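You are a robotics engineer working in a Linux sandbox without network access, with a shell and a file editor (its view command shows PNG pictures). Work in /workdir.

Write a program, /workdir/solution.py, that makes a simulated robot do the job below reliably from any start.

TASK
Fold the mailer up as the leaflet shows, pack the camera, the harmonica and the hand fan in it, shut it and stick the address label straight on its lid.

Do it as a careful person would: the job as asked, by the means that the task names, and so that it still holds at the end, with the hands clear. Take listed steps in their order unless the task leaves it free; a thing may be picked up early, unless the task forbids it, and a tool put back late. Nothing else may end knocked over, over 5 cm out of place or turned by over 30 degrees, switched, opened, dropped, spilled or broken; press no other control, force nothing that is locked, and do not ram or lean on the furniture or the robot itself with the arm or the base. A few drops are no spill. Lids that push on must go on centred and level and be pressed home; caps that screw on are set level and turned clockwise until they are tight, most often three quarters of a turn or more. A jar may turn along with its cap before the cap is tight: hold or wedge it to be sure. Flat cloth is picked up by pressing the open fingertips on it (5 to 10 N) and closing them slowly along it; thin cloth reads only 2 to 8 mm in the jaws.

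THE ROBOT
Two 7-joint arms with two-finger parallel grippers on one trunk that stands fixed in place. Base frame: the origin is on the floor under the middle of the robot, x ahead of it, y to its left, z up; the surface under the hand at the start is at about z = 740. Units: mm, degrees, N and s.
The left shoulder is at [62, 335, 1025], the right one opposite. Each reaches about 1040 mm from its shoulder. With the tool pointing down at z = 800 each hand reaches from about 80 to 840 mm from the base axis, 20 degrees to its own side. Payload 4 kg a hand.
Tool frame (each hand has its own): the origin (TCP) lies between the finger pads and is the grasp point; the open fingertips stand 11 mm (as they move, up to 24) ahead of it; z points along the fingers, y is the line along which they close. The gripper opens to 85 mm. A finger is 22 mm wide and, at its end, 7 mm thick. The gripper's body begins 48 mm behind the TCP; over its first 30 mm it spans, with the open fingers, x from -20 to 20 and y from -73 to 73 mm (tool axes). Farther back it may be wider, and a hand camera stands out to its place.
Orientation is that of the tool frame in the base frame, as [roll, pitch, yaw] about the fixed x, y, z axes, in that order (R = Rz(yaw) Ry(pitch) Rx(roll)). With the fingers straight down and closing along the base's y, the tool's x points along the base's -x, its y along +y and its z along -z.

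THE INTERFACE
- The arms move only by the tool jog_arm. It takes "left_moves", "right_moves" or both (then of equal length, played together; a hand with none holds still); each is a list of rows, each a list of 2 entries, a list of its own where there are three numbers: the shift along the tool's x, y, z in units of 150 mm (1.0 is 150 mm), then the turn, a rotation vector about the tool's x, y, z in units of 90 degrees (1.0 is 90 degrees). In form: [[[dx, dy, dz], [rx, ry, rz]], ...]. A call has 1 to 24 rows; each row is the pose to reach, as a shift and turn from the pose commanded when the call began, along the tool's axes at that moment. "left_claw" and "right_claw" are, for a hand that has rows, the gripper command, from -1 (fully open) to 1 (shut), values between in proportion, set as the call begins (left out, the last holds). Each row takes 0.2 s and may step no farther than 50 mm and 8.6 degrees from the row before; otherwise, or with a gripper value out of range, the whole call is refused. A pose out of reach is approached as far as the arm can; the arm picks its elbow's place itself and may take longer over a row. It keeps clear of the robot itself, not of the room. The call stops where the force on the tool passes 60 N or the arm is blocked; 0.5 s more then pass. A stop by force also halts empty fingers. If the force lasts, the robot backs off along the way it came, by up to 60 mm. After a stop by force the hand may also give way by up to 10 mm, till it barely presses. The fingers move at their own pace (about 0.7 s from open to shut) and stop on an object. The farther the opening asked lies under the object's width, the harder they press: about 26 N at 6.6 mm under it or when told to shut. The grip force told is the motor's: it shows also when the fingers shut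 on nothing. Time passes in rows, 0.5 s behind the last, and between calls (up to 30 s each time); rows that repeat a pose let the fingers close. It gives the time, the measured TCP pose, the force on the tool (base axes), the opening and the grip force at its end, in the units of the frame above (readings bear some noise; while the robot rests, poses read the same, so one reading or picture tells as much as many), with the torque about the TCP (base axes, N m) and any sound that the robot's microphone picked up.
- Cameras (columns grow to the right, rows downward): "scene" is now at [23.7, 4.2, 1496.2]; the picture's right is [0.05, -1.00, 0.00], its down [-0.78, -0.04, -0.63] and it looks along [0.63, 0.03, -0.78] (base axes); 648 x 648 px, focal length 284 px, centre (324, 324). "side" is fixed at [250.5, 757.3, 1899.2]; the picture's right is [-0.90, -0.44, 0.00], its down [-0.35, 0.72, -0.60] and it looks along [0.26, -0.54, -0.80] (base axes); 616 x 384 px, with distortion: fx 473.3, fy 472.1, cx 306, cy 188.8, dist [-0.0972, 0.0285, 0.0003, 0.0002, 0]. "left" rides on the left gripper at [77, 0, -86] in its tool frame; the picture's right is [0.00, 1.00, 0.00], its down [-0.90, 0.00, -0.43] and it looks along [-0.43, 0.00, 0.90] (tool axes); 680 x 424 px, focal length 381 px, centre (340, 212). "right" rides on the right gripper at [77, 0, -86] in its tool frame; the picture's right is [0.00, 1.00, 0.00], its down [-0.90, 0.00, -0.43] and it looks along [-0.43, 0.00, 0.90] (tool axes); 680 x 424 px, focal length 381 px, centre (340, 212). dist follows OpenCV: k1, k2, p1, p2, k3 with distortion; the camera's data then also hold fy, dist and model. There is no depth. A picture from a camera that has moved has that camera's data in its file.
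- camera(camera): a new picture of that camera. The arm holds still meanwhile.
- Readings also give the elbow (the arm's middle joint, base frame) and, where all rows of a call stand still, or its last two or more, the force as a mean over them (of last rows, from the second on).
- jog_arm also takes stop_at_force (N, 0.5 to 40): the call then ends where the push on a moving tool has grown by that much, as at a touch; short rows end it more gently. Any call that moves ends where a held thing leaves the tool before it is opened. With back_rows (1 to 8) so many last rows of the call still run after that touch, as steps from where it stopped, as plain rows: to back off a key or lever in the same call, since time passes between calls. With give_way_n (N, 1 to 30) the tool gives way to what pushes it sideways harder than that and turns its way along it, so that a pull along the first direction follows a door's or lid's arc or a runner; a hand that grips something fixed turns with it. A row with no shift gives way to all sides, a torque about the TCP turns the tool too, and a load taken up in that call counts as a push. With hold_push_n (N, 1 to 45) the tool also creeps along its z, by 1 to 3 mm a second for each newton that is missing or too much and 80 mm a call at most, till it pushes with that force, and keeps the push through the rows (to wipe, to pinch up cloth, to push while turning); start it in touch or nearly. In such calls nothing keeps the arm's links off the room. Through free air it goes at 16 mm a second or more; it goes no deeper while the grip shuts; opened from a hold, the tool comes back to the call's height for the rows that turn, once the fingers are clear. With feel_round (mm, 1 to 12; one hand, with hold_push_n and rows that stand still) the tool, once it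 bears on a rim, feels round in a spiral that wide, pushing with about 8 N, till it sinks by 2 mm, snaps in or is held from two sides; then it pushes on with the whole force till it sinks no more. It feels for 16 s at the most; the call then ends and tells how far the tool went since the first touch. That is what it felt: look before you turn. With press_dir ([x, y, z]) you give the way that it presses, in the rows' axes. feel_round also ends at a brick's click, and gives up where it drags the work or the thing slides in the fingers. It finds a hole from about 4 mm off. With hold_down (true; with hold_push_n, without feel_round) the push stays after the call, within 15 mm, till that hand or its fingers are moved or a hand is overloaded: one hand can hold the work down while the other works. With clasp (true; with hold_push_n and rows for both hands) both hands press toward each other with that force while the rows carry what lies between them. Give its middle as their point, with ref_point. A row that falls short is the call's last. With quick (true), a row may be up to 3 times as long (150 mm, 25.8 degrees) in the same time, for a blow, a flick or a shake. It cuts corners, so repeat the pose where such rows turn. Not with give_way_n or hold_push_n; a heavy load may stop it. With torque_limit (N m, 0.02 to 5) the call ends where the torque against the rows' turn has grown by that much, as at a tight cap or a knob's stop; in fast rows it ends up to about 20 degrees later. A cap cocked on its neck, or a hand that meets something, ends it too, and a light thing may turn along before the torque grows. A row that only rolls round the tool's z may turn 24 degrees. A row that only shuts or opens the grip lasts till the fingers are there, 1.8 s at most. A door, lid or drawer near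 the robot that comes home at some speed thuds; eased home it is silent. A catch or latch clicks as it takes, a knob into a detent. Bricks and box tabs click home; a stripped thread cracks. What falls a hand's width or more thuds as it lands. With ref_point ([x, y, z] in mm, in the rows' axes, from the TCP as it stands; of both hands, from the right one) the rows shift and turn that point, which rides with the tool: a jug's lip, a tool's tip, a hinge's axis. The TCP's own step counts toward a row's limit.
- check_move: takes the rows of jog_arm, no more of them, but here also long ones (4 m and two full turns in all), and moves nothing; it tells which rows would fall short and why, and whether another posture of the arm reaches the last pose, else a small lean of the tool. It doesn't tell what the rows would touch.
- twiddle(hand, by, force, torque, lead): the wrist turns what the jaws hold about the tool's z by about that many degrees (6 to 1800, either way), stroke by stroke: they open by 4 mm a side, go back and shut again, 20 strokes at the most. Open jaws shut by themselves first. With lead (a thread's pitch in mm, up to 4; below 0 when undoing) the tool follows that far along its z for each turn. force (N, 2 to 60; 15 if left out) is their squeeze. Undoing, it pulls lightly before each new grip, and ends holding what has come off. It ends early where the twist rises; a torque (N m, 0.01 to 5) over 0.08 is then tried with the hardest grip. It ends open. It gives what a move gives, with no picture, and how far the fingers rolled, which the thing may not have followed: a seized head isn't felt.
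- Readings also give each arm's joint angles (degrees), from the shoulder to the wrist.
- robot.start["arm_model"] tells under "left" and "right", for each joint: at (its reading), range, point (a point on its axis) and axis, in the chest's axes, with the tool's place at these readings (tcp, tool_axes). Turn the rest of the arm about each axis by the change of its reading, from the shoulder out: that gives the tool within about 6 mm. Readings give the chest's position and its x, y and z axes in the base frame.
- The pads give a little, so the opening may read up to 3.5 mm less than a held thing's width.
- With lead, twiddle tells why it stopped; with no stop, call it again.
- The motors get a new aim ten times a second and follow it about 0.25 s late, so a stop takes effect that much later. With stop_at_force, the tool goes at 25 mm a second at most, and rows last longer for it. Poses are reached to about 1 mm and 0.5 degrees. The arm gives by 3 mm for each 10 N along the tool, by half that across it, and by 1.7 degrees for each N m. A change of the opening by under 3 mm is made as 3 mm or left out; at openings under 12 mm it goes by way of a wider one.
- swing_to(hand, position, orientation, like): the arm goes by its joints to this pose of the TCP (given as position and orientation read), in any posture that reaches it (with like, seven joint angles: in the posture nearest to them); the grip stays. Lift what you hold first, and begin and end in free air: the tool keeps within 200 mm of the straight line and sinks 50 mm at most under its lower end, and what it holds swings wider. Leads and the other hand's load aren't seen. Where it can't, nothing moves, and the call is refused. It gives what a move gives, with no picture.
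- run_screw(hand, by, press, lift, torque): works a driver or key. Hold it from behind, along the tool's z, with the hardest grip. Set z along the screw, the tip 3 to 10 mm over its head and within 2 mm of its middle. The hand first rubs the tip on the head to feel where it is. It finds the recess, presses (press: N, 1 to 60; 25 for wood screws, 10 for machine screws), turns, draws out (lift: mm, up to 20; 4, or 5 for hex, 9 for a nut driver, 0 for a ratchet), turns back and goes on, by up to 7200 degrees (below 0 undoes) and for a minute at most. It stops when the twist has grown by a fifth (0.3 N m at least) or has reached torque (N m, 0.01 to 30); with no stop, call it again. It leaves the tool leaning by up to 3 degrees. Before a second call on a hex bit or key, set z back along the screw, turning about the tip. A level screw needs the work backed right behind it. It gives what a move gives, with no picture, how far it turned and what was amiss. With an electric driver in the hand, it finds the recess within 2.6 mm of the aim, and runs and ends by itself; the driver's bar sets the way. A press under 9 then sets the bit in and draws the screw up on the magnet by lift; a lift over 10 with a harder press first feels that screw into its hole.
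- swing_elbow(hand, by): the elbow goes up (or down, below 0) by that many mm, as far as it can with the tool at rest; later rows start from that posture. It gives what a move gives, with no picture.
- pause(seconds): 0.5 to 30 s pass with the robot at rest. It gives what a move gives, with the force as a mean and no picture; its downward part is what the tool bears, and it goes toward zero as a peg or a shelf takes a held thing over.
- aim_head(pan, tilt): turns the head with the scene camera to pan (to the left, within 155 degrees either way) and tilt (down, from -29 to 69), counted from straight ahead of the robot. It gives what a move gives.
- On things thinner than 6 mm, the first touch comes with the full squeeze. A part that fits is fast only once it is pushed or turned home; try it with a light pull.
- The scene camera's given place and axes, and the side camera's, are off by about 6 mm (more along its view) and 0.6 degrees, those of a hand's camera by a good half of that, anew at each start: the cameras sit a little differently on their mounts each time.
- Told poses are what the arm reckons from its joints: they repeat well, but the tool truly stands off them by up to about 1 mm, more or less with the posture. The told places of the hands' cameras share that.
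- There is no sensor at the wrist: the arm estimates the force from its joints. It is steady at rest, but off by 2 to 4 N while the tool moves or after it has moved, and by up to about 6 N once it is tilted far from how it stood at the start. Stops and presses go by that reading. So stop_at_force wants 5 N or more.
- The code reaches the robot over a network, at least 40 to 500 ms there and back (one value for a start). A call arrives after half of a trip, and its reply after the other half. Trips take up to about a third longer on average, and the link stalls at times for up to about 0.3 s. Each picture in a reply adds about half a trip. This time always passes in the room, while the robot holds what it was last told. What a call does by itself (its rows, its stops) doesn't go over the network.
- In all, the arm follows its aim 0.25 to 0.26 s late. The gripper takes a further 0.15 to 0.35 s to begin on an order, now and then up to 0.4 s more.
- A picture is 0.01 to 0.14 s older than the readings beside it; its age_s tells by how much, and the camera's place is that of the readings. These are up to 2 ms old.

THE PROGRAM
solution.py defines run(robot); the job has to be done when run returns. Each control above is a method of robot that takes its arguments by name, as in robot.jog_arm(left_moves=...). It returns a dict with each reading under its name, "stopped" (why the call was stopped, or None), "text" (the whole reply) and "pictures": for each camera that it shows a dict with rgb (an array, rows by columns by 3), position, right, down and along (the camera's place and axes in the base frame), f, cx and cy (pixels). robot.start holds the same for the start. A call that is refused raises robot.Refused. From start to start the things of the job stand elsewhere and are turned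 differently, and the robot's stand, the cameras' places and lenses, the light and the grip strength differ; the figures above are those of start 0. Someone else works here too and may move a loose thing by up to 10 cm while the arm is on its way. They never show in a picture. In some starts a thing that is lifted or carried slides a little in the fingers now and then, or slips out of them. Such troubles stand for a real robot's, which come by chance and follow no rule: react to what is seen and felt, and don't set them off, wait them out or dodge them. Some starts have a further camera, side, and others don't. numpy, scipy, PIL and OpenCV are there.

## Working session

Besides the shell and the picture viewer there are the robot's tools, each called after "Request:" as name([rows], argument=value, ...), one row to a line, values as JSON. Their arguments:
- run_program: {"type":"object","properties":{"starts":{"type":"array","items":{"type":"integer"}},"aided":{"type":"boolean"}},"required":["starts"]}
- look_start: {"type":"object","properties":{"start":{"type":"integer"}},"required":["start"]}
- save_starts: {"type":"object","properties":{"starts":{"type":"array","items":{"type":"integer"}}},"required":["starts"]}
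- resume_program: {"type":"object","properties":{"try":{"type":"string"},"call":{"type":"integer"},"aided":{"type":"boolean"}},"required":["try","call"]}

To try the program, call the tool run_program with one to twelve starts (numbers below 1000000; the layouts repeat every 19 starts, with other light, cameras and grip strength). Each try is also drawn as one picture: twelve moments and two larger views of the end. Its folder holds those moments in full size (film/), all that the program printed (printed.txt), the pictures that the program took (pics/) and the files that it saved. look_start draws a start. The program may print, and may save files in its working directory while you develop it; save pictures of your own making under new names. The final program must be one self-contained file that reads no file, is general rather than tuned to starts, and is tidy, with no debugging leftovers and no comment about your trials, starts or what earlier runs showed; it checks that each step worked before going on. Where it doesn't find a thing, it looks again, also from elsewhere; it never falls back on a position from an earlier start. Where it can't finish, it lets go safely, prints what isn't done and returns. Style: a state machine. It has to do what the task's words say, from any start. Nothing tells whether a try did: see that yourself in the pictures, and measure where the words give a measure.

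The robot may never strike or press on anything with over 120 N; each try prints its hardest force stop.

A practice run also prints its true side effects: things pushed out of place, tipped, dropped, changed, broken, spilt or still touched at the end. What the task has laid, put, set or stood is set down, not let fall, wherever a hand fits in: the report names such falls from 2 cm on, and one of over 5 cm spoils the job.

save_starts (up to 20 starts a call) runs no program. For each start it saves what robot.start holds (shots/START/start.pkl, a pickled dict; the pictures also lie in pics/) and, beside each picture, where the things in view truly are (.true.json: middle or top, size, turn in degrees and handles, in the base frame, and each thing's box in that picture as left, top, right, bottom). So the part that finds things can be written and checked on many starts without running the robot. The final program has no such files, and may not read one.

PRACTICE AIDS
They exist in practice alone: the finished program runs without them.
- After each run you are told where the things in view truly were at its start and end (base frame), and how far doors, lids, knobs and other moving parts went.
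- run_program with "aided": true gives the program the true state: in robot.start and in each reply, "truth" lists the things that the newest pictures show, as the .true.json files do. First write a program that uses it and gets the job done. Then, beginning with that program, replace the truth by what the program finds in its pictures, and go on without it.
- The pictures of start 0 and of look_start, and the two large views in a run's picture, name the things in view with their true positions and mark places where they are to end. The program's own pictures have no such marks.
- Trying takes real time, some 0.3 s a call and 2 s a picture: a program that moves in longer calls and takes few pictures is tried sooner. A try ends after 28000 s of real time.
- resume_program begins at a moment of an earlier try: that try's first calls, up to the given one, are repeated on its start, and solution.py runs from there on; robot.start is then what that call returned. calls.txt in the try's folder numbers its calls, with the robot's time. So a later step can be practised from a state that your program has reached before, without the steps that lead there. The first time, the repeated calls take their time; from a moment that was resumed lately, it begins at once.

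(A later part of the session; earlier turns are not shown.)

Request:
run_program(starts=[23,9,12,14,15,17,2,7], aided=true)

```text
start 23: the program ran to its end; ended at 484 s after 217 calls; force stops 0; side effects: none; picture: runs/085_start23/film.png
truly, at the start (base frame, mm): mailer middle [546.0, -128.0, 741.0], turned -42.0 degrees; camera middle [398.0, -498.0, 750.0], turned -142.0 degrees; mailer inside top [548.0, -125.0, 743.0], turned -42.0 degrees; harmonica middle [504.0, -377.0, 749.0], turned -69.0 degrees; hand fan middle [638.0, -416.0, 748.0], turned 122.0 degrees; address label middle [385.0, 234.0, 815.0], turned -102.0 degrees; mailer left inner wall middle [386.0, 14.0, 741.0], turned to 0.0 degrees (shut 90.0, open 0.0); mailer left wall top middle [414.0, -11.0, 741.0], turned to 0.0 degrees (shut 90.0, open 0.0); mailer left outer wall middle [443.0, -36.0, 741.0], turned to 0.0 degrees (shut 90.0, open 0.0); mailer left front ear middle [385.0, -115.0, 741.0], turned to -0.0 degrees (shut 90.0, open 0.0); mailer left back ear middle [514.0, 31.0, 741.0], turned to 0.0 degrees (shut 90.0, open 0.0); label feeder middle [422.0, 226.0, 777.0], turned -102.0 degrees; mailer front wall middle [480.0, -201.0, 741.0], turned to 0.0 degrees (shut 90.0, open 0.0); mailer back wall middle [611.0, -54.0, 741.0], turned to -0.0 degrees (shut 90.0, open 0.0); mailer left lid wing middle [588.0, 97.0, 741.0], turned to 0.0 degrees (shut 90.0, open 0.0); mailer lid middle [676.0, 19.0, 741.0], turned to -0.0 degrees (shut 90.0, open 0.0)
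truly, at the end (base frame, mm): mailer middle [424.0, -152.0, 741.0], turned -102.0 degrees; camera middle [398.0, -498.0, 750.0], turned -142.0 degrees; mailer inside top [428.0, -153.0, 743.0], turned -102.0 degrees; harmonica middle [537.0, -516.0, 749.0], turned -69.0 degrees; hand fan middle [684.0, -463.0, 748.0], turned 122.0 degrees; address label middle [385.0, 234.0, 815.0], turned -102.0 degrees; mailer right lid wing middle [521.0, -294.0, 859.0], turned to 7.9 degrees (shut 90.0, open 0.0); mailer left lid wing middle [573.0, -64.0, 858.0], turned to 1.0 degrees (shut 90.0, open 0.0); mailer left front ear middle [368.0, -16.0, 775.0], turned to -41.3 degrees (shut 90.0, open 0.0); label feeder middle [422.0, 226.0, 777.0], turned -102.0 degrees; mailer left inner wall middle [469.0, 56.0, 742.0], turned to 0.1 degrees (shut 90.0, open 0.0); mailer left wall top middle [461.0, 20.0, 742.0], turned to -0.1 degrees (shut 90.0, open 0.0); mailer left outer wall middle [453.0, -17.0, 742.0], turned to 0.1 degrees (shut 90.0, open 0.0); mailer tuck flap middle [592.0, -188.0, 939.0], turned to -0.0 degrees (shut 90.0, open 0.0); mailer right back ear middle [456.0, -270.0, 784.0], turned to 73.0 degrees (shut 90.0, open 0.0); mailer left back ear middle [530.0, -43.0, 770.0], turned to -1.1 degrees (shut 90.0, open 0.0)
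truly, parts that move: mailer left inner wall turns from 90 (shut) to 0 (open) degrees: 0 at the start, 0 to 2.5 on the way, 0.1 at the end; mailer left wall top turns from 90 (shut) to 0 (open) degrees: 0 at the start, -0.9 to 2.8 on the way, -0.1 at the end; mailer left outer wall turns from 90 (shut) to 0 (open) degrees: 0 at the start, 0 to 2.1 on the way, 0.1 at the end; mailer left front ear turns from 90 (shut) to 0 (open) degrees: -0 at the start, -77.2 to 0.6 on the way, -41.3 at the end; mailer left back ear turns from 90 (shut) to 0 (open) degrees: 0 at the start, -2.7 to 0.8 on the way, -1.1 at the end; mailer front wall turns from 90 (shut) to 0 (open) degrees: 0 at the start, 0 to 160.9 on the way, 89.7 at the end; mailer back wall turns from 90 (shut) to 0 (open) degrees: -0 at the start, -0 to 72.4 on the way, 61.3 at the end; mailer left lid wing turns from 90 (shut) to 0 (open) degrees: 0 at the start, 0 to 1.1 on the way, 1 at the end
  TROUBLE #202 a hand could not reach its pose
Stopped because a hand could not reach its pose. Not done: fold the right ears in, fold the left ears in, raise the left wall, rai
FAILS ['fold the right ears in: a hand could not reach its pose', 'fold the right ears in: a hand could not reach its pose', 'fold the right ears in: a hand could not reach its pose', 'fold the right ears in: a hand could not reach its pose']

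start 9: the program ran to its end; ended at 772 s after 420 calls; force stops 0; side effects: none; picture: runs/085_start9/film.png
truly, at the start (base frame, mm): mailer middle [411.0, 51.0, 741.0], turned -120.0 degrees; camera middle [404.0, -245.0, 750.0], turned 15.0 degrees; mailer inside top [415.0, 49.0, 743.0], turned -120.0 degrees; harmonica middle [358.0, -389.0, 749.0], turned -28.0 degrees; hand fan middle [677.0, -355.0, 748.0], turned 20.0 degrees; address label middle [401.0, 359.0, 815.0], turned -80.0 degrees; mailer left back ear middle [560.0, 114.0, 741.0], turned to 0.0 degrees (shut 90.0, open 0.0); mailer left outer wall middle [480.0, 171.0, 741.0], turned to 0.0 degrees (shut 90.0, open 0.0); mailer left wall top middle [499.0, 204.0, 741.0], turned to 0.0 degrees (shut 90.0, open 0.0); mailer left inner wall middle [518.0, 236.0, 741.0], turned to 0.0 degrees (shut 90.0, open 0.0); mailer back wall middle [497.0, 2.0, 741.0], turned to -0.0 degrees (shut 90.0, open 0.0); mailer left lid wing middle [640.0, 55.0, 741.0], turned to 0.0 degrees (shut 90.0, open 0.0); mailer left front ear middle [391.0, 211.0, 741.0], turned to -0.0 degrees (shut 90.0, open 0.0); mailer lid middle [580.0, -47.0, 741.0], turned to -0.0 degrees (shut 90.0, open 0.0); mailer front wall middle [326.0, 100.0, 741.0], turned to 0.0 degrees (shut 90.0, open 0.0); mailer right lid wing middle [522.0, -149.0, 741.0], turned to 0.0 degrees (shut 90.0, open 0.0)
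truly, at the end (base frame, mm): mailer middle [460.0, 10.0, 741.0], turned -89.0 degrees; camera middle [462.0, 35.0, 753.0], turned -178.0 degrees; mailer inside top [464.0, 10.0, 743.0], turned -89.0 degrees; harmonica middle [463.0, -24.0, 752.0], turned 1.0 degrees; hand fan middle [451.0, 10.0, 771.0], turned 91.0 degrees; address label middle [465.0, 15.0, 810.0], turned -91.0 degrees; mailer left wall top middle [458.0, 110.0, 811.0], turned to 89.8 degrees (shut 90.0, open 0.0); mailer right wall top middle [462.0, -90.0, 811.0], turned to 89.0 degrees (shut 90.0, open 0.0); label feeder middle [438.0, 365.0, 777.0], turned -80.0 degrees; mailer left outer wall middle [458.0, 113.0, 776.0], turned to 89.6 degrees (shut 90.0, open 0.0); mailer left lid wing middle [459.0, 100.0, 782.0], turned to 94.7 degrees (shut 90.0, open 0.0); mailer right outer wall middle [462.0, -94.0, 776.0], turned to 89.6 degrees (shut 90.0, open 0.0); mailer right lid wing middle [463.0, -80.0, 782.0], turned to 94.8 degrees (shut 90.0, open 0.0); mailer left front ear middle [423.0, 109.0, 775.0], turned to 89.6 degrees (shut 90.0, open 0.0); mailer left inner wall middle [458.0, 106.0, 777.0], turned to 89.6 degrees (shut 90.0, open 0.0); mailer right inner wall middle [462.0, -86.0, 777.0], turned to 90.4 degrees (shut 90.0, open 0.0)
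truly, parts that move: mailer left back ear turns from 90 (shut) to 0 (open) degrees: 0 at the start, -2.8 to 90 on the way, 89.6 at the end; mailer left outer wall turns from 90 (shut) to 0 (open) degrees: 0 at the start, 0 to 90.4 on the way, 89.6 at the end; mailer left wall top turns from 90 (shut) to 0 (open) degrees: 0 at the start, -1.2 to 98.3 on the way, 89.8 at the end; mailer left inner wall turns from 90 (shut) to 0 (open) degrees: 0 at the start, 0 to 108.2 on the way, 89.6 at the end; mailer back wall turns from 90 (shut) to 0 (open) degrees: -0 at the start, -0 to 91.1 on the way, 90.6 at the end; mailer left lid wing turns from 90 (shut) to 0 (open) degrees: 0 at the start, 0 to 169.3 on the way, 94.7 at the end; mailer left front ear turns from 90 (shut) to 0 (open) degrees: -0 at the start, -78.4 to 168.6 on the way, 89.6 at the end; mailer lid turns from 90 (shut) to 0 (open) degrees: -0 at the start, -15.8 to 91.5 on the way, 91.5 at the end
  #400 [461 9 1.3] err 1 -1 0 lid=86 Lwing=94 Rwing=95
  #417 [461 9 1.3] err 1 -1 0 Lwing=94 Rwing=95
FAILS ['pack the harmonica: stopped in row 2 (right hand): the held thing left the tool; the comma']

start 12: the program ran to its end; ended at 831 s after 400 calls; force stops 0; side effects: none; picture: runs/085_start12/film.png
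truly, at the start (base frame, mm): mailer middle [536.0, -117.0, 741.0], turned -85.0 degrees; camera middle [709.0, -342.0, 750.0], turned -167.0 degrees; mailer inside top [540.0, -116.0, 743.0], turned -85.0 degrees; harmonica middle [476.0, -480.0, 749.0], turned -35.0 degrees; hand fan middle [592.0, -492.0, 748.0], turned 104.0 degrees; address label middle [521.0, 295.0, 815.0], turned -58.0 degrees; mailer left front ear middle [428.0, 4.0, 741.0], turned to -0.0 degrees (shut 90.0, open 0.0); mailer front wall middle [438.0, -125.0, 741.0], turned to 0.0 degrees (shut 90.0, open 0.0); mailer left outer wall middle [524.0, 21.0, 741.0], turned to 0.0 degrees (shut 90.0, open 0.0); mailer left wall top middle [521.0, 58.0, 741.0], turned to 0.0 degrees (shut 90.0, open 0.0); mailer left inner wall middle [518.0, 96.0, 741.0], turned to 0.0 degrees (shut 90.0, open 0.0); mailer right inner wall middle [553.0, -329.0, 741.0], turned to 0.0 degrees (shut 90.0, open 0.0); mailer right front ear middle [449.0, -253.0, 741.0], turned to -0.0 degrees (shut 90.0, open 0.0); mailer right wall top middle [550.0, -292.0, 741.0], turned to 0.0 degrees (shut 90.0, open 0.0); mailer left back ear middle [622.0, 20.0, 741.0], turned to 0.0 degrees (shut 90.0, open 0.0); mailer right outer wall middle [547.0, -254.0, 741.0], turned to 0.0 degrees (shut 90.0, open 0.0)
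truly, at the end (base frame, mm): mailer middle [466.0, 7.0, 741.0], turned -90.0 degrees; camera middle [465.0, 35.0, 753.0], turned 1.0 degrees; mailer inside top [470.0, 7.0, 743.0], turned -90.0 degrees; harmonica middle [466.0, -26.0, 752.0], turned 0.0 degrees; hand fan middle [451.0, 10.0, 771.0], turned 92.0 degrees; address label middle [466.0, 13.0, 810.0], turned -93.0 degrees; mailer right wall top middle [466.0, -93.0, 811.0], turned to 89.9 degrees (shut 90.0, open 0.0); mailer left wall top middle [466.0, 107.0, 811.0], turned to 88.7 degrees (shut 90.0, open 0.0); mailer right outer wall middle [466.0, -97.0, 776.0], turned to 89.6 degrees (shut 90.0, open 0.0); mailer right lid wing middle [467.0, -82.0, 782.0], turned to 95.7 degrees (shut 90.0, open 0.0); mailer left outer wall middle [466.0, 111.0, 776.0], turned to 89.6 degrees (shut 90.0, open 0.0); mailer left lid wing middle [467.0, 97.0, 782.0], turned to 93.7 degrees (shut 90.0, open 0.0); mailer right front ear middle [430.0, -93.0, 775.0], turned to 89.6 degrees (shut 90.0, open 0.0); mailer left front ear middle [431.0, 107.0, 775.0], turned to 89.6 degrees (shut 90.0, open 0.0); mailer right inner wall middle [466.0, -89.0, 777.0], turned to 89.5 degrees (shut 90.0, open 0.0); mailer left inner wall middle [466.0, 103.0, 777.0], turned to 90.7 degrees (shut 90.0, open 0.0)
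truly, parts that move: mailer left front ear turns from 90 (shut) to 0 (open) degrees: -0 at the start, -77.4 to 168 on the way, 89.6 at the end; mailer front wall turns from 90 (shut) to 0 (open) degrees: 0 at the start, 0 to 161 on the way, 89.4 at the end; mailer left outer wall turns from 90 (shut) to 0 (open) degrees: 0 at the start, 0 to 90.4 on the way, 89.6 at the end; mailer left wall top turns from 90 (shut) to 0 (open) degrees: 0 at the start, -1.1 to 98.3 on the way, 88.7 at the end; mailer left inner wall turns from 90 (shut) to 0 (open) degrees: 0 at the start, 0 to 108.3 on the way, 90.7 at the end; mailer right inner wall turns from 90 (shut) to 0 (open) degrees: 0 at the start, -0.1 to 102.5 on the way, 89.5 at the end; mailer right front ear turns from 90 (shut) to 0 (open) degrees: -0 at the start, -77.4 to 171 on the way, 89.6 at the end; mailer right wall top turns from 90 (shut) to 0 (open) degrees: 0 at the start, -0.2 to 99.2 on the way, 89.9 at the end
  #380 [465 7 0.1] err -1 0 0 lid=86 Lwing=95 Rwing=95
  #397 [466 7 0.1] err -0 0 0 Lwing=95 Rwing=95
FAILS []

start 14: the program ran to its end; ended at 730 s after 395 calls; force stops 0; side effects: none; picture: runs/085_start14/film.png
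truly, at the start (base frame, mm): mailer middle [568.0, 44.0, 741.0], turned -80.0 degrees; camera middle [524.0, -340.0, 750.0], turned 52.0 degrees; mailer inside top [572.0, 45.0, 743.0], turned -80.0 degrees; harmonica middle [686.0, -276.0, 749.0], turned -158.0 degrees; hand fan middle [658.0, -452.0, 748.0], turned -44.0 degrees; address label middle [453.0, 379.0, 815.0], turned -106.0 degrees; mailer right inner wall middle [605.0, -166.0, 741.0], turned to 0.0 degrees (shut 90.0, open 0.0); mailer right front ear middle [495.0, -100.0, 741.0], turned to -0.0 degrees (shut 90.0, open 0.0); mailer front wall middle [471.0, 27.0, 741.0], turned to 0.0 degrees (shut 90.0, open 0.0); mailer left front ear middle [450.0, 154.0, 741.0], turned to -0.0 degrees (shut 90.0, open 0.0); mailer right wall top middle [598.0, -129.0, 741.0], turned to 0.0 degrees (shut 90.0, open 0.0); mailer right outer wall middle [592.0, -92.0, 741.0], turned to 0.0 degrees (shut 90.0, open 0.0); mailer left outer wall middle [544.0, 180.0, 741.0], turned to 0.0 degrees (shut 90.0, open 0.0); mailer left wall top middle [537.0, 217.0, 741.0], turned to 0.0 degrees (shut 90.0, open 0.0); mailer left inner wall middle [531.0, 254.0, 741.0], turned to 0.0 degrees (shut 90.0, open 0.0); mailer back wall middle [665.0, 61.0, 741.0], turned to -0.0 degrees (shut 90.0, open 0.0)
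truly, at the end (base frame, mm): mailer middle [464.0, 10.0, 741.0], turned -90.0 degrees; camera middle [463.0, 37.0, 753.0], turned -179.0 degrees; mailer inside top [468.0, 10.0, 743.0], turned -90.0 degrees; harmonica middle [467.0, -23.0, 752.0], turned 0.0 degrees; address label middle [466.0, 15.0, 810.0], turned -93.0 degrees; mailer left wall top middle [464.0, 110.0, 811.0], turned to 90.2 degrees (shut 90.0, open 0.0); mailer right wall top middle [463.0, -90.0, 811.0], turned to 88.9 degrees (shut 90.0, open 0.0); mailer left outer wall middle [464.0, 114.0, 776.0], turned to 89.6 degrees (shut 90.0, open 0.0); mailer right outer wall middle [463.0, -93.0, 776.0], turned to 89.6 degrees (shut 90.0, open 0.0); mailer left lid wing middle [465.0, 100.0, 782.0], turned to 93.8 degrees (shut 90.0, open 0.0); mailer right lid wing middle [464.0, -80.0, 782.0], turned to 93.7 degrees (shut 90.0, open 0.0); mailer left front ear middle [429.0, 110.0, 775.0], turned to 89.6 degrees (shut 90.0, open 0.0); label feeder middle [489.0, 368.0, 777.0], turned -106.0 degrees; mailer right front ear middle [428.0, -90.0, 775.0], turned to 89.6 degrees (shut 90.0, open 0.0); mailer left inner wall middle [464.0, 107.0, 776.0], turned to 89.2 degrees (shut 90.0, open 0.0); mailer right inner wall middle [463.0, -86.0, 777.0], turned to 90.5 degrees (shut 90.0, open 0.0)
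truly, parts that move: mailer right inner wall turns from 90 (shut) to 0 (open) degrees: 0 at the start, 0 to 108.6 on the way, 90.5 at the end; mailer right front ear turns from 90 (shut) to 0 (open) degrees: -0 at the start, -78.2 to 169.3 on the way, 89.6 at the end; mailer front wall turns from 90 (shut) to 0 (open) degrees: 0 at the start, 0 to 161.3 on the way, 89.4 at the end; mailer left front ear turns from 90 (shut) to 0 (open) degrees: -0 at the start, -78.2 to 169.9 on the way, 89.6 at the end; mailer right wall top turns from 90 (shut) to 0 (open) degrees: 0 at the start, 0 to 99 on the way, 88.9 at the end; mailer right outer wall turns from 90 (shut) to 0 (open) degrees: 0 at the start, 0 to 90.4 on the way, 89.6 at the end; mailer left outer wall turns from 90 (shut) to 0 (open) degrees: 0 at the start, 0 to 90.4 on the way, 89.6 at the end; mailer left wall top turns from 90 (shut) to 0 (open) degrees: 0 at the start, -1.2 to 98.8 on the way, 90.2 at the end
  #375 [464 10 -0.3] err 1 -0 -0 lid=86 Lwing=95 Rwing=94
  #392 [464 10 -0.4] err -0 -0 -0 Lwing=95 Rwing=94
FAILS []

start 15: the program ran to its end; ended at 864 s after 411 calls; force stops 0; side effects: none; picture: runs/085_start15/film.png
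truly, at the start (base frame, mm): mailer middle [511.0, -111.0, 741.0], turned -75.0 degrees; camera middle [534.0, -526.0, 750.0], turned 28.0 degrees; mailer inside top [515.0, -110.0, 743.0], turned -75.0 degrees; harmonica middle [771.0, -255.0, 749.0], turned -160.0 degrees; hand fan middle [818.0, -376.0, 748.0], turned -127.0 degrees; address label middle [555.0, 316.0, 815.0], turned -71.0 degrees; mailer left inner wall middle [457.0, 96.0, 741.0], turned to 0.0 degrees (shut 90.0, open 0.0); mailer left wall top middle [466.0, 60.0, 741.0], turned to 0.0 degrees (shut 90.0, open 0.0); mailer left outer wall middle [476.0, 23.0, 741.0], turned to 0.0 degrees (shut 90.0, open 0.0); mailer left front ear middle [384.0, -11.0, 741.0], turned to -0.0 degrees (shut 90.0, open 0.0); mailer left back ear middle [572.0, 39.0, 741.0], turned to 0.0 degrees (shut 90.0, open 0.0); mailer right inner wall middle [565.0, -317.0, 741.0], turned to 0.0 degrees (shut 90.0, open 0.0); mailer right front ear middle [449.0, -260.0, 741.0], turned to -0.0 degrees (shut 90.0, open 0.0); mailer right wall top middle [555.0, -281.0, 741.0], turned to 0.0 degrees (shut 90.0, open 0.0); mailer right outer wall middle [546.0, -244.0, 741.0], turned to 0.0 degrees (shut 90.0, open 0.0); mailer left lid wing middle [671.0, 53.0, 741.0], turned to 0.0 degrees (shut 90.0, open 0.0)
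truly, at the end (base frame, mm): mailer middle [460.0, 7.0, 741.0], turned -88.0 degrees; camera middle [464.0, 33.0, 753.0], turned -177.0 degrees; mailer inside top [464.0, 8.0, 743.0], turned -88.0 degrees; harmonica middle [466.0, -27.0, 752.0], turned 2.0 degrees; hand fan middle [452.0, 6.0, 771.0], turned -89.0 degrees; address label middle [468.0, 15.0, 810.0], turned -88.0 degrees; mailer left wall top middle [457.0, 108.0, 811.0], turned to 90.3 degrees (shut 90.0, open 0.0); mailer right wall top middle [462.0, -93.0, 810.0], turned to 92.4 degrees (shut 90.0, open 0.0); mailer left outer wall middle [457.0, 111.0, 776.0], turned to 89.6 degrees (shut 90.0, open 0.0); mailer right outer wall middle [463.0, -96.0, 776.0], turned to 89.6 degrees (shut 90.0, open 0.0); mailer left lid wing middle [458.0, 97.0, 782.0], turned to 94.7 degrees (shut 90.0, open 0.0); mailer right lid wing middle [463.0, -83.0, 782.0], turned to 94.0 degrees (shut 90.0, open 0.0); mailer right front ear middle [427.0, -94.0, 775.0], turned to 89.6 degrees (shut 90.0, open 0.0); mailer left front ear middle [422.0, 107.0, 775.0], turned to 89.6 degrees (shut 90.0, open 0.0); mailer left inner wall middle [457.0, 104.0, 776.0], turned to 89.1 degrees (shut 90.0, open 0.0); mailer right inner wall middle [462.0, -89.0, 776.0], turned to 87.0 degrees (shut 90.0, open 0.0)
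truly, parts that move: mailer left inner wall turns from 90 (shut) to 0 (open) degrees: 0 at the start, 0 to 109 on the way, 89.1 at the end; mailer left wall top turns from 90 (shut) to 0 (open) degrees: 0 at the start, -1.1 to 98.9 on the way, 90.3 at the end; mailer left outer wall turns from 90 (shut) to 0 (open) degrees: 0 at the start, 0 to 90.4 on the way, 89.6 at the end; mailer left front ear turns from 90 (shut) to 0 (open) degrees: -0 at the start, -78.8 to 167.5 on the way, 89.6 at the end; mailer left back ear turns from 90 (shut) to 0 (open) degrees: 0 at the start, -2.4 to 90 on the way, 89.6 at the end; mailer right inner wall turns from 90 (shut) to 0 (open) degrees: 0 at the start, -0.2 to 105.2 on the way, 87 at the end; mailer right front ear turns from 90 (shut) to 0 (open) degrees: -0 at the start, -78.8 to 167.7 on the way, 89.6 at the end; mailer right wall top turns from 90 (shut) to 0 (open) degrees: 0 at the start, -0.2 to 98.9 on the way, 92.4 at the end
  #391 [462 7 2.2] err 2 -0 0 lid=86 Lwing=96 Rinner=90(87)
  #408 [462 7 2.2] err 2 -0 0 lid=86 Lwing=96
FAILS ['peel the label: stopped in row 13 (left hand): the held thing left the tool; the comma']

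start 17: the program ran to its end; ended at 170 s after 101 calls; force stops 0; side effects: none; picture: runs/085_start17/film.png
truly, at the start (base frame, mm): mailer middle [553.0, 98.0, 741.0], turned -121.0 degrees; camera middle [383.0, -189.0, 750.0], turned 70.0 degrees; mailer inside top [557.0, 96.0, 743.0], turned -121.0 degrees; harmonica middle [440.0, -339.0, 749.0], turned 68.0 degrees; hand fan middle [601.0, -383.0, 748.0], turned -161.0 degrees; address label middle [618.0, 420.0, 815.0], turned -71.0 degrees; mailer front wall middle [469.0, 148.0, 741.0], turned to 0.0 degrees (shut 90.0, open 0.0); mailer left front ear middle [536.0, 258.0, 741.0], turned to -0.0 degrees (shut 90.0, open 0.0); mailer left outer wall middle [624.0, 216.0, 741.0], turned to 0.0 degrees (shut 90.0, open 0.0); mailer left wall top middle [643.0, 249.0, 741.0], turned to 0.0 degrees (shut 90.0, open 0.0); mailer right inner wall middle [444.0, -85.0, 741.0], turned to 0.0 degrees (shut 90.0, open 0.0); mailer left inner wall middle [663.0, 281.0, 741.0], turned to 0.0 degrees (shut 90.0, open 0.0); mailer right front ear middle [404.0, 37.0, 741.0], turned to -0.0 degrees (shut 90.0, open 0.0); mailer back wall middle [638.0, 47.0, 741.0], turned to -0.0 degrees (shut 90.0, open 0.0); mailer right wall top middle [463.0, -53.0, 741.0], turned to 0.0 degrees (shut 90.0, open 0.0); mailer left back ear middle [703.0, 159.0, 741.0], turned to 0.0 degrees (shut 90.0, open 0.0)
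truly, at the end (base frame, mm): mailer middle [565.0, 92.0, 742.0], turned -121.0 degrees; camera middle [401.0, -462.0, 750.0], turned 70.0 degrees; mailer inside top [569.0, 90.0, 743.0], turned -121.0 degrees; harmonica middle [440.0, -339.0, 749.0], turned 68.0 degrees; hand fan middle [601.0, -383.0, 748.0], turned -161.0 degrees; address label middle [618.0, 420.0, 815.0], turned -71.0 degrees; mailer front wall middle [490.0, 138.0, 766.0], turned to 44.9 degrees (shut 90.0, open 0.0); mailer left front ear middle [557.0, 248.0, 765.0], turned to -0.0 degrees (shut 90.0, open 0.0); mailer left outer wall middle [637.0, 210.0, 742.0], turned to 0.0 degrees (shut 90.0, open 0.0); mailer left wall top middle [657.0, 242.0, 742.0], turned to -0.0 degrees (shut 90.0, open 0.0); mailer right front ear middle [424.0, 28.0, 765.0], turned to -0.0 degrees (shut 90.0, open 0.0); mailer left inner wall middle [676.0, 274.0, 742.0], turned to 0.0 degrees (shut 90.0, open 0.0); mailer back wall middle [650.0, 41.0, 742.0], turned to 0.2 degrees (shut 90.0, open 0.0); mailer left back ear middle [715.0, 152.0, 742.0], turned to 0.2 degrees (shut 90.0, open 0.0); mailer right outer wall middle [494.0, -26.0, 742.0], turned to 0.0 degrees (shut 90.0, open 0.0); mailer right wall top middle [474.0, -58.0, 742.0], turned to -0.0 degrees (shut 90.0, open 0.0)
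truly, parts that move: mailer front wall turns from 90 (shut) to 0 (open) degrees: 0 at the start, 0 to 89.5 on the way, 44.9 at the end; mailer left front ear turns from 90 (shut) to 0 (open) degrees: -0 at the start, -0 to -0 on the way, -0 at the end; mailer left outer wall turns from 90 (shut) to 0 (open) degrees: 0 at the start, 0 to 0.2 on the way, 0 at the end; mailer left wall top turns from 90 (shut) to 0 (open) degrees: 0 at the start, 0 to 0 on the way, -0 at the end; mailer right inner wall turns from 90 (shut) to 0 (open) degrees: 0 at the start, 0 to 0 on the way, 0 at the end; mailer left inner wall turns from 90 (shut) to 0 (open) degrees: 0 at the start, 0 to 0 on the way, 0 at the end; mailer right front ear turns from 90 (shut) to 0 (open) degrees: -0 at the start, -0 to -0 on the way, -0 at the end; mailer back wall turns from 90 (shut) to 0 (open) degrees: -0 at the start, -0 to 1.3 on the way, 0.2 at the end
  TROUBLE #90 the front wall is not in the fingers
Stopped because the front wall is not in the fingers. Not done: raise the front wall, raise the back wall, set the front wall upri
FAILS ['raise the front wall: a hand could not reach its pose', 'raise the front wall: the front wall is not in the fingers', 'raise the front wall: the front wall is not in the fingers', 'raise the front wall: the front wall is not in the fingers']

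start 2: the program ran to its end; ended at 842 s after 389 calls; force stops 0; side effects: none; picture: runs/085_start2/film.png
truly, at the start (base frame, mm): mailer middle [373.0, -15.0, 741.0], turned -89.0 degrees; camera middle [422.0, -415.0, 750.0], turned -77.0 degrees; mailer inside top [377.0, -15.0, 743.0], turned -89.0 degrees; harmonica middle [704.0, -291.0, 749.0], turned 48.0 degrees; hand fan middle [559.0, -345.0, 748.0], turned -129.0 degrees; address label middle [595.0, 304.0, 815.0], turned -86.0 degrees; mailer left lid wing middle [566.0, 107.0, 741.0], turned to 0.0 degrees (shut 90.0, open 0.0); mailer left back ear middle [467.0, 116.0, 741.0], turned to 0.0 degrees (shut 90.0, open 0.0); mailer lid middle [568.0, -11.0, 741.0], turned to -0.0 degrees (shut 90.0, open 0.0); mailer back wall middle [471.0, -13.0, 741.0], turned to -0.0 degrees (shut 90.0, open 0.0); mailer left outer wall middle [370.0, 123.0, 741.0], turned to 0.0 degrees (shut 90.0, open 0.0); label feeder middle [633.0, 306.0, 777.0], turned -86.0 degrees; mailer left wall top middle [369.0, 161.0, 741.0], turned to 0.0 degrees (shut 90.0, open 0.0); mailer left inner wall middle [368.0, 198.0, 741.0], turned to 0.0 degrees (shut 90.0, open 0.0); mailer tuck flap middle [661.0, -9.0, 741.0], turned to -0.0 degrees (shut 90.0, open 0.0); mailer right inner wall middle [377.0, -228.0, 741.0], turned to 0.0 degrees (shut 90.0, open 0.0)
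truly, at the end (base frame, mm): mailer middle [464.0, 5.0, 741.0], turned -90.0 degrees; camera middle [465.0, 34.0, 753.0], turned 0.0 degrees; mailer inside top [468.0, 5.0, 743.0], turned -90.0 degrees; harmonica middle [466.0, -27.0, 752.0], turned 180.0 degrees; hand fan middle [452.0, 6.0, 771.0], turned -88.0 degrees; address label middle [466.0, 8.0, 810.0], turned -92.0 degrees; mailer right wall top middle [463.0, -95.0, 810.0], turned to 91.3 degrees (shut 90.0, open 0.0); mailer left wall top middle [464.0, 106.0, 811.0], turned to 89.7 degrees (shut 90.0, open 0.0); mailer right outer wall middle [463.0, -98.0, 776.0], turned to 89.6 degrees (shut 90.0, open 0.0); mailer right lid wing middle [464.0, -85.0, 782.0], turned to 94.5 degrees (shut 90.0, open 0.0); mailer left outer wall middle [464.0, 109.0, 776.0], turned to 89.6 degrees (shut 90.0, open 0.0); mailer left lid wing middle [465.0, 95.0, 782.0], turned to 94.1 degrees (shut 90.0, open 0.0); mailer right front ear middle [427.0, -95.0, 775.0], turned to 89.6 degrees (shut 90.0, open 0.0); mailer left front ear middle [429.0, 106.0, 775.0], turned to 89.6 degrees (shut 90.0, open 0.0); mailer right inner wall middle [463.0, -91.0, 776.0], turned to 88.1 degrees (shut 90.0, open 0.0); mailer left inner wall middle [464.0, 102.0, 777.0], turned to 89.7 degrees (shut 90.0, open 0.0)
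truly, parts that move: mailer left lid wing turns from 90 (shut) to 0 (open) degrees: 0 at the start, -1.5 to 167.9 on the way, 94.1 at the end; mailer left back ear turns from 90 (shut) to 0 (open) degrees: 0 at the start, -3.6 to 90 on the way, 89.6 at the end; mailer lid turns from 90 (shut) to 0 (open) degrees: -0 at the start, -15.4 to 91.5 on the way, 91.5 at the end; mailer back wall turns from 90 (shut) to 0 (open) degrees: -0 at the start, -0 to 91.1 on the way, 90.6 at the end; mailer left outer wall turns from 90 (shut) to 0 (open) degrees: 0 at the start, 0 to 90.4 on the way, 89.6 at the end; mailer left wall top turns from 90 (shut) to 0 (open) degrees: 0 at the start, -1.2 to 98.4 on the way, 89.7 at the end; mailer left inner wall turns from 90 (shut) to 0 (open) degrees: 0 at the start, 0 to 109.4 on the way, 89.7 at the end; mailer tuck flap turns from 90 (shut) to 0 (open) degrees: -0 at the start, -0.7 to 113.5 on the way, 88.1 at the end
  #369 [463 6 -0.2] err 0 1 -0 lid=86 Lwing=95 Rwing=94
  #386 [464 6 -0.2] err -0 1 -0 lid=86 Lwing=95 Rwing=94
FAILS []

start 7: the program ran to its end; ended at 135 s after 91 calls; force stops 0; side effects: none; picture: runs/085_start7/film.png
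truly, at the start (base frame, mm): mailer middle [448.0, 117.0, 741.0], turned -150.0 degrees; camera middle [310.0, -281.0, 750.0], turned 32.0 degrees; mailer inside top [450.0, 113.0, 743.0], turned -150.0 degrees; harmonica middle [423.0, -309.0, 749.0], turned -123.0 degrees; hand fan middle [588.0, -410.0, 748.0], turned 93.0 degrees; address label middle [444.0, 424.0, 815.0], turned -84.0 degrees; mailer left outer wall middle [567.0, 186.0, 741.0], turned to 0.0 degrees (shut 90.0, open 0.0); mailer left front ear middle [511.0, 265.0, 741.0], turned to -0.0 degrees (shut 90.0, open 0.0); mailer left wall top middle [600.0, 205.0, 741.0], turned to 0.0 degrees (shut 90.0, open 0.0); mailer front wall middle [399.0, 201.0, 741.0], turned to 0.0 degrees (shut 90.0, open 0.0); mailer left inner wall middle [632.0, 223.0, 741.0], turned to 0.0 degrees (shut 90.0, open 0.0); mailer left back ear middle [608.0, 97.0, 741.0], turned to 0.0 degrees (shut 90.0, open 0.0); mailer right lid wing middle [444.0, -112.0, 741.0], turned to 0.0 degrees (shut 90.0, open 0.0); mailer tuck flap middle [593.0, -133.0, 741.0], turned to -0.0 degrees (shut 90.0, open 0.0); mailer back wall middle [497.0, 31.0, 741.0], turned to -0.0 degrees (shut 90.0, open 0.0); mailer lid middle [546.0, -53.0, 741.0], turned to -0.0 degrees (shut 90.0, open 0.0)
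truly, at the end (base frame, mm): mailer middle [468.0, 86.0, 742.0], turned -150.0 degrees; camera middle [310.0, -281.0, 750.0], turned 32.0 degrees; mailer inside top [470.0, 83.0, 743.0], turned -150.0 degrees; harmonica middle [423.0, -309.0, 749.0], turned -123.0 degrees; hand fan middle [588.0, -410.0, 748.0], turned 93.0 degrees; address label middle [444.0, 424.0, 815.0], turned -84.0 degrees; mailer front wall middle [425.0, 160.0, 768.0], turned to 51.1 degrees (shut 90.0, open 0.0); mailer left front ear middle [537.0, 224.0, 767.0], turned to -0.0 degrees (shut 90.0, open 0.0); mailer left outer wall middle [587.0, 156.0, 742.0], turned to 0.0 degrees (shut 90.0, open 0.0); mailer left wall top middle [620.0, 175.0, 742.0], turned to 0.0 degrees (shut 90.0, open 0.0); mailer right front ear middle [314.0, 95.0, 767.0], turned to -0.0 degrees (shut 90.0, open 0.0); mailer left inner wall middle [652.0, 193.0, 742.0], turned to 0.0 degrees (shut 90.0, open 0.0); label feeder middle [482.0, 428.0, 777.0], turned -84.0 degrees; mailer back wall middle [517.0, 1.0, 742.0], turned to -0.0 degrees (shut 90.0, open 0.0); mailer left back ear middle [628.0, 67.0, 742.0], turned to 0.1 degrees (shut 90.0, open 0.0); mailer right outer wall middle [349.0, 17.0, 742.0], turned to 0.0 degrees (shut 90.0, open 0.0)
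truly, parts that move: mailer left outer wall turns from 90 (shut) to 0 (open) degrees: 0 at the start, 0 to 0.1 on the way, 0 at the end; mailer left front ear turns from 90 (shut) to 0 (open) degrees: -0 at the start, -0 to -0 on the way, -0 at the end; mailer left wall top turns from 90 (shut) to 0 (open) degrees: 0 at the start, 0 to 0 on the way, 0 at the end; mailer front wall turns from 90 (shut) to 0 (open) degrees: 0 at the start, 0 to 89 on the way, 51.1 at the end; mailer left inner wall turns from 90 (shut) to 0 (open) degrees: 0 at the start, 0 to 0 on the way, 0 at the end; mailer left back ear turns from 90 (shut) to 0 (open) degrees: 0 at the start, 0 to 0.1 on the way, 0.1 at the end; mailer right lid wing turns from 90 (shut) to 0 (open) degrees: 0 at the start, 0 to 0.1 on the way, 0.1 at the end; mailer tuck flap turns from 90 (shut) to 0 (open) degrees: -0 at the start, -0 to -0 on the way, 0 at the end
  TROUBLE #80 the front wall is not in the fingers
Stopped because the front wall is not in the fingers. Not done: raise the front wall, raise the back wall, set the front wall upri
FAILS ['raise the front wall: a hand could not reach its pose', 'raise the front wall: the front wall is not in the fingers', 'raise the front wall: the front wall is not in the fingers', 'raise the front wall: the front wall is not in the fingers']
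```

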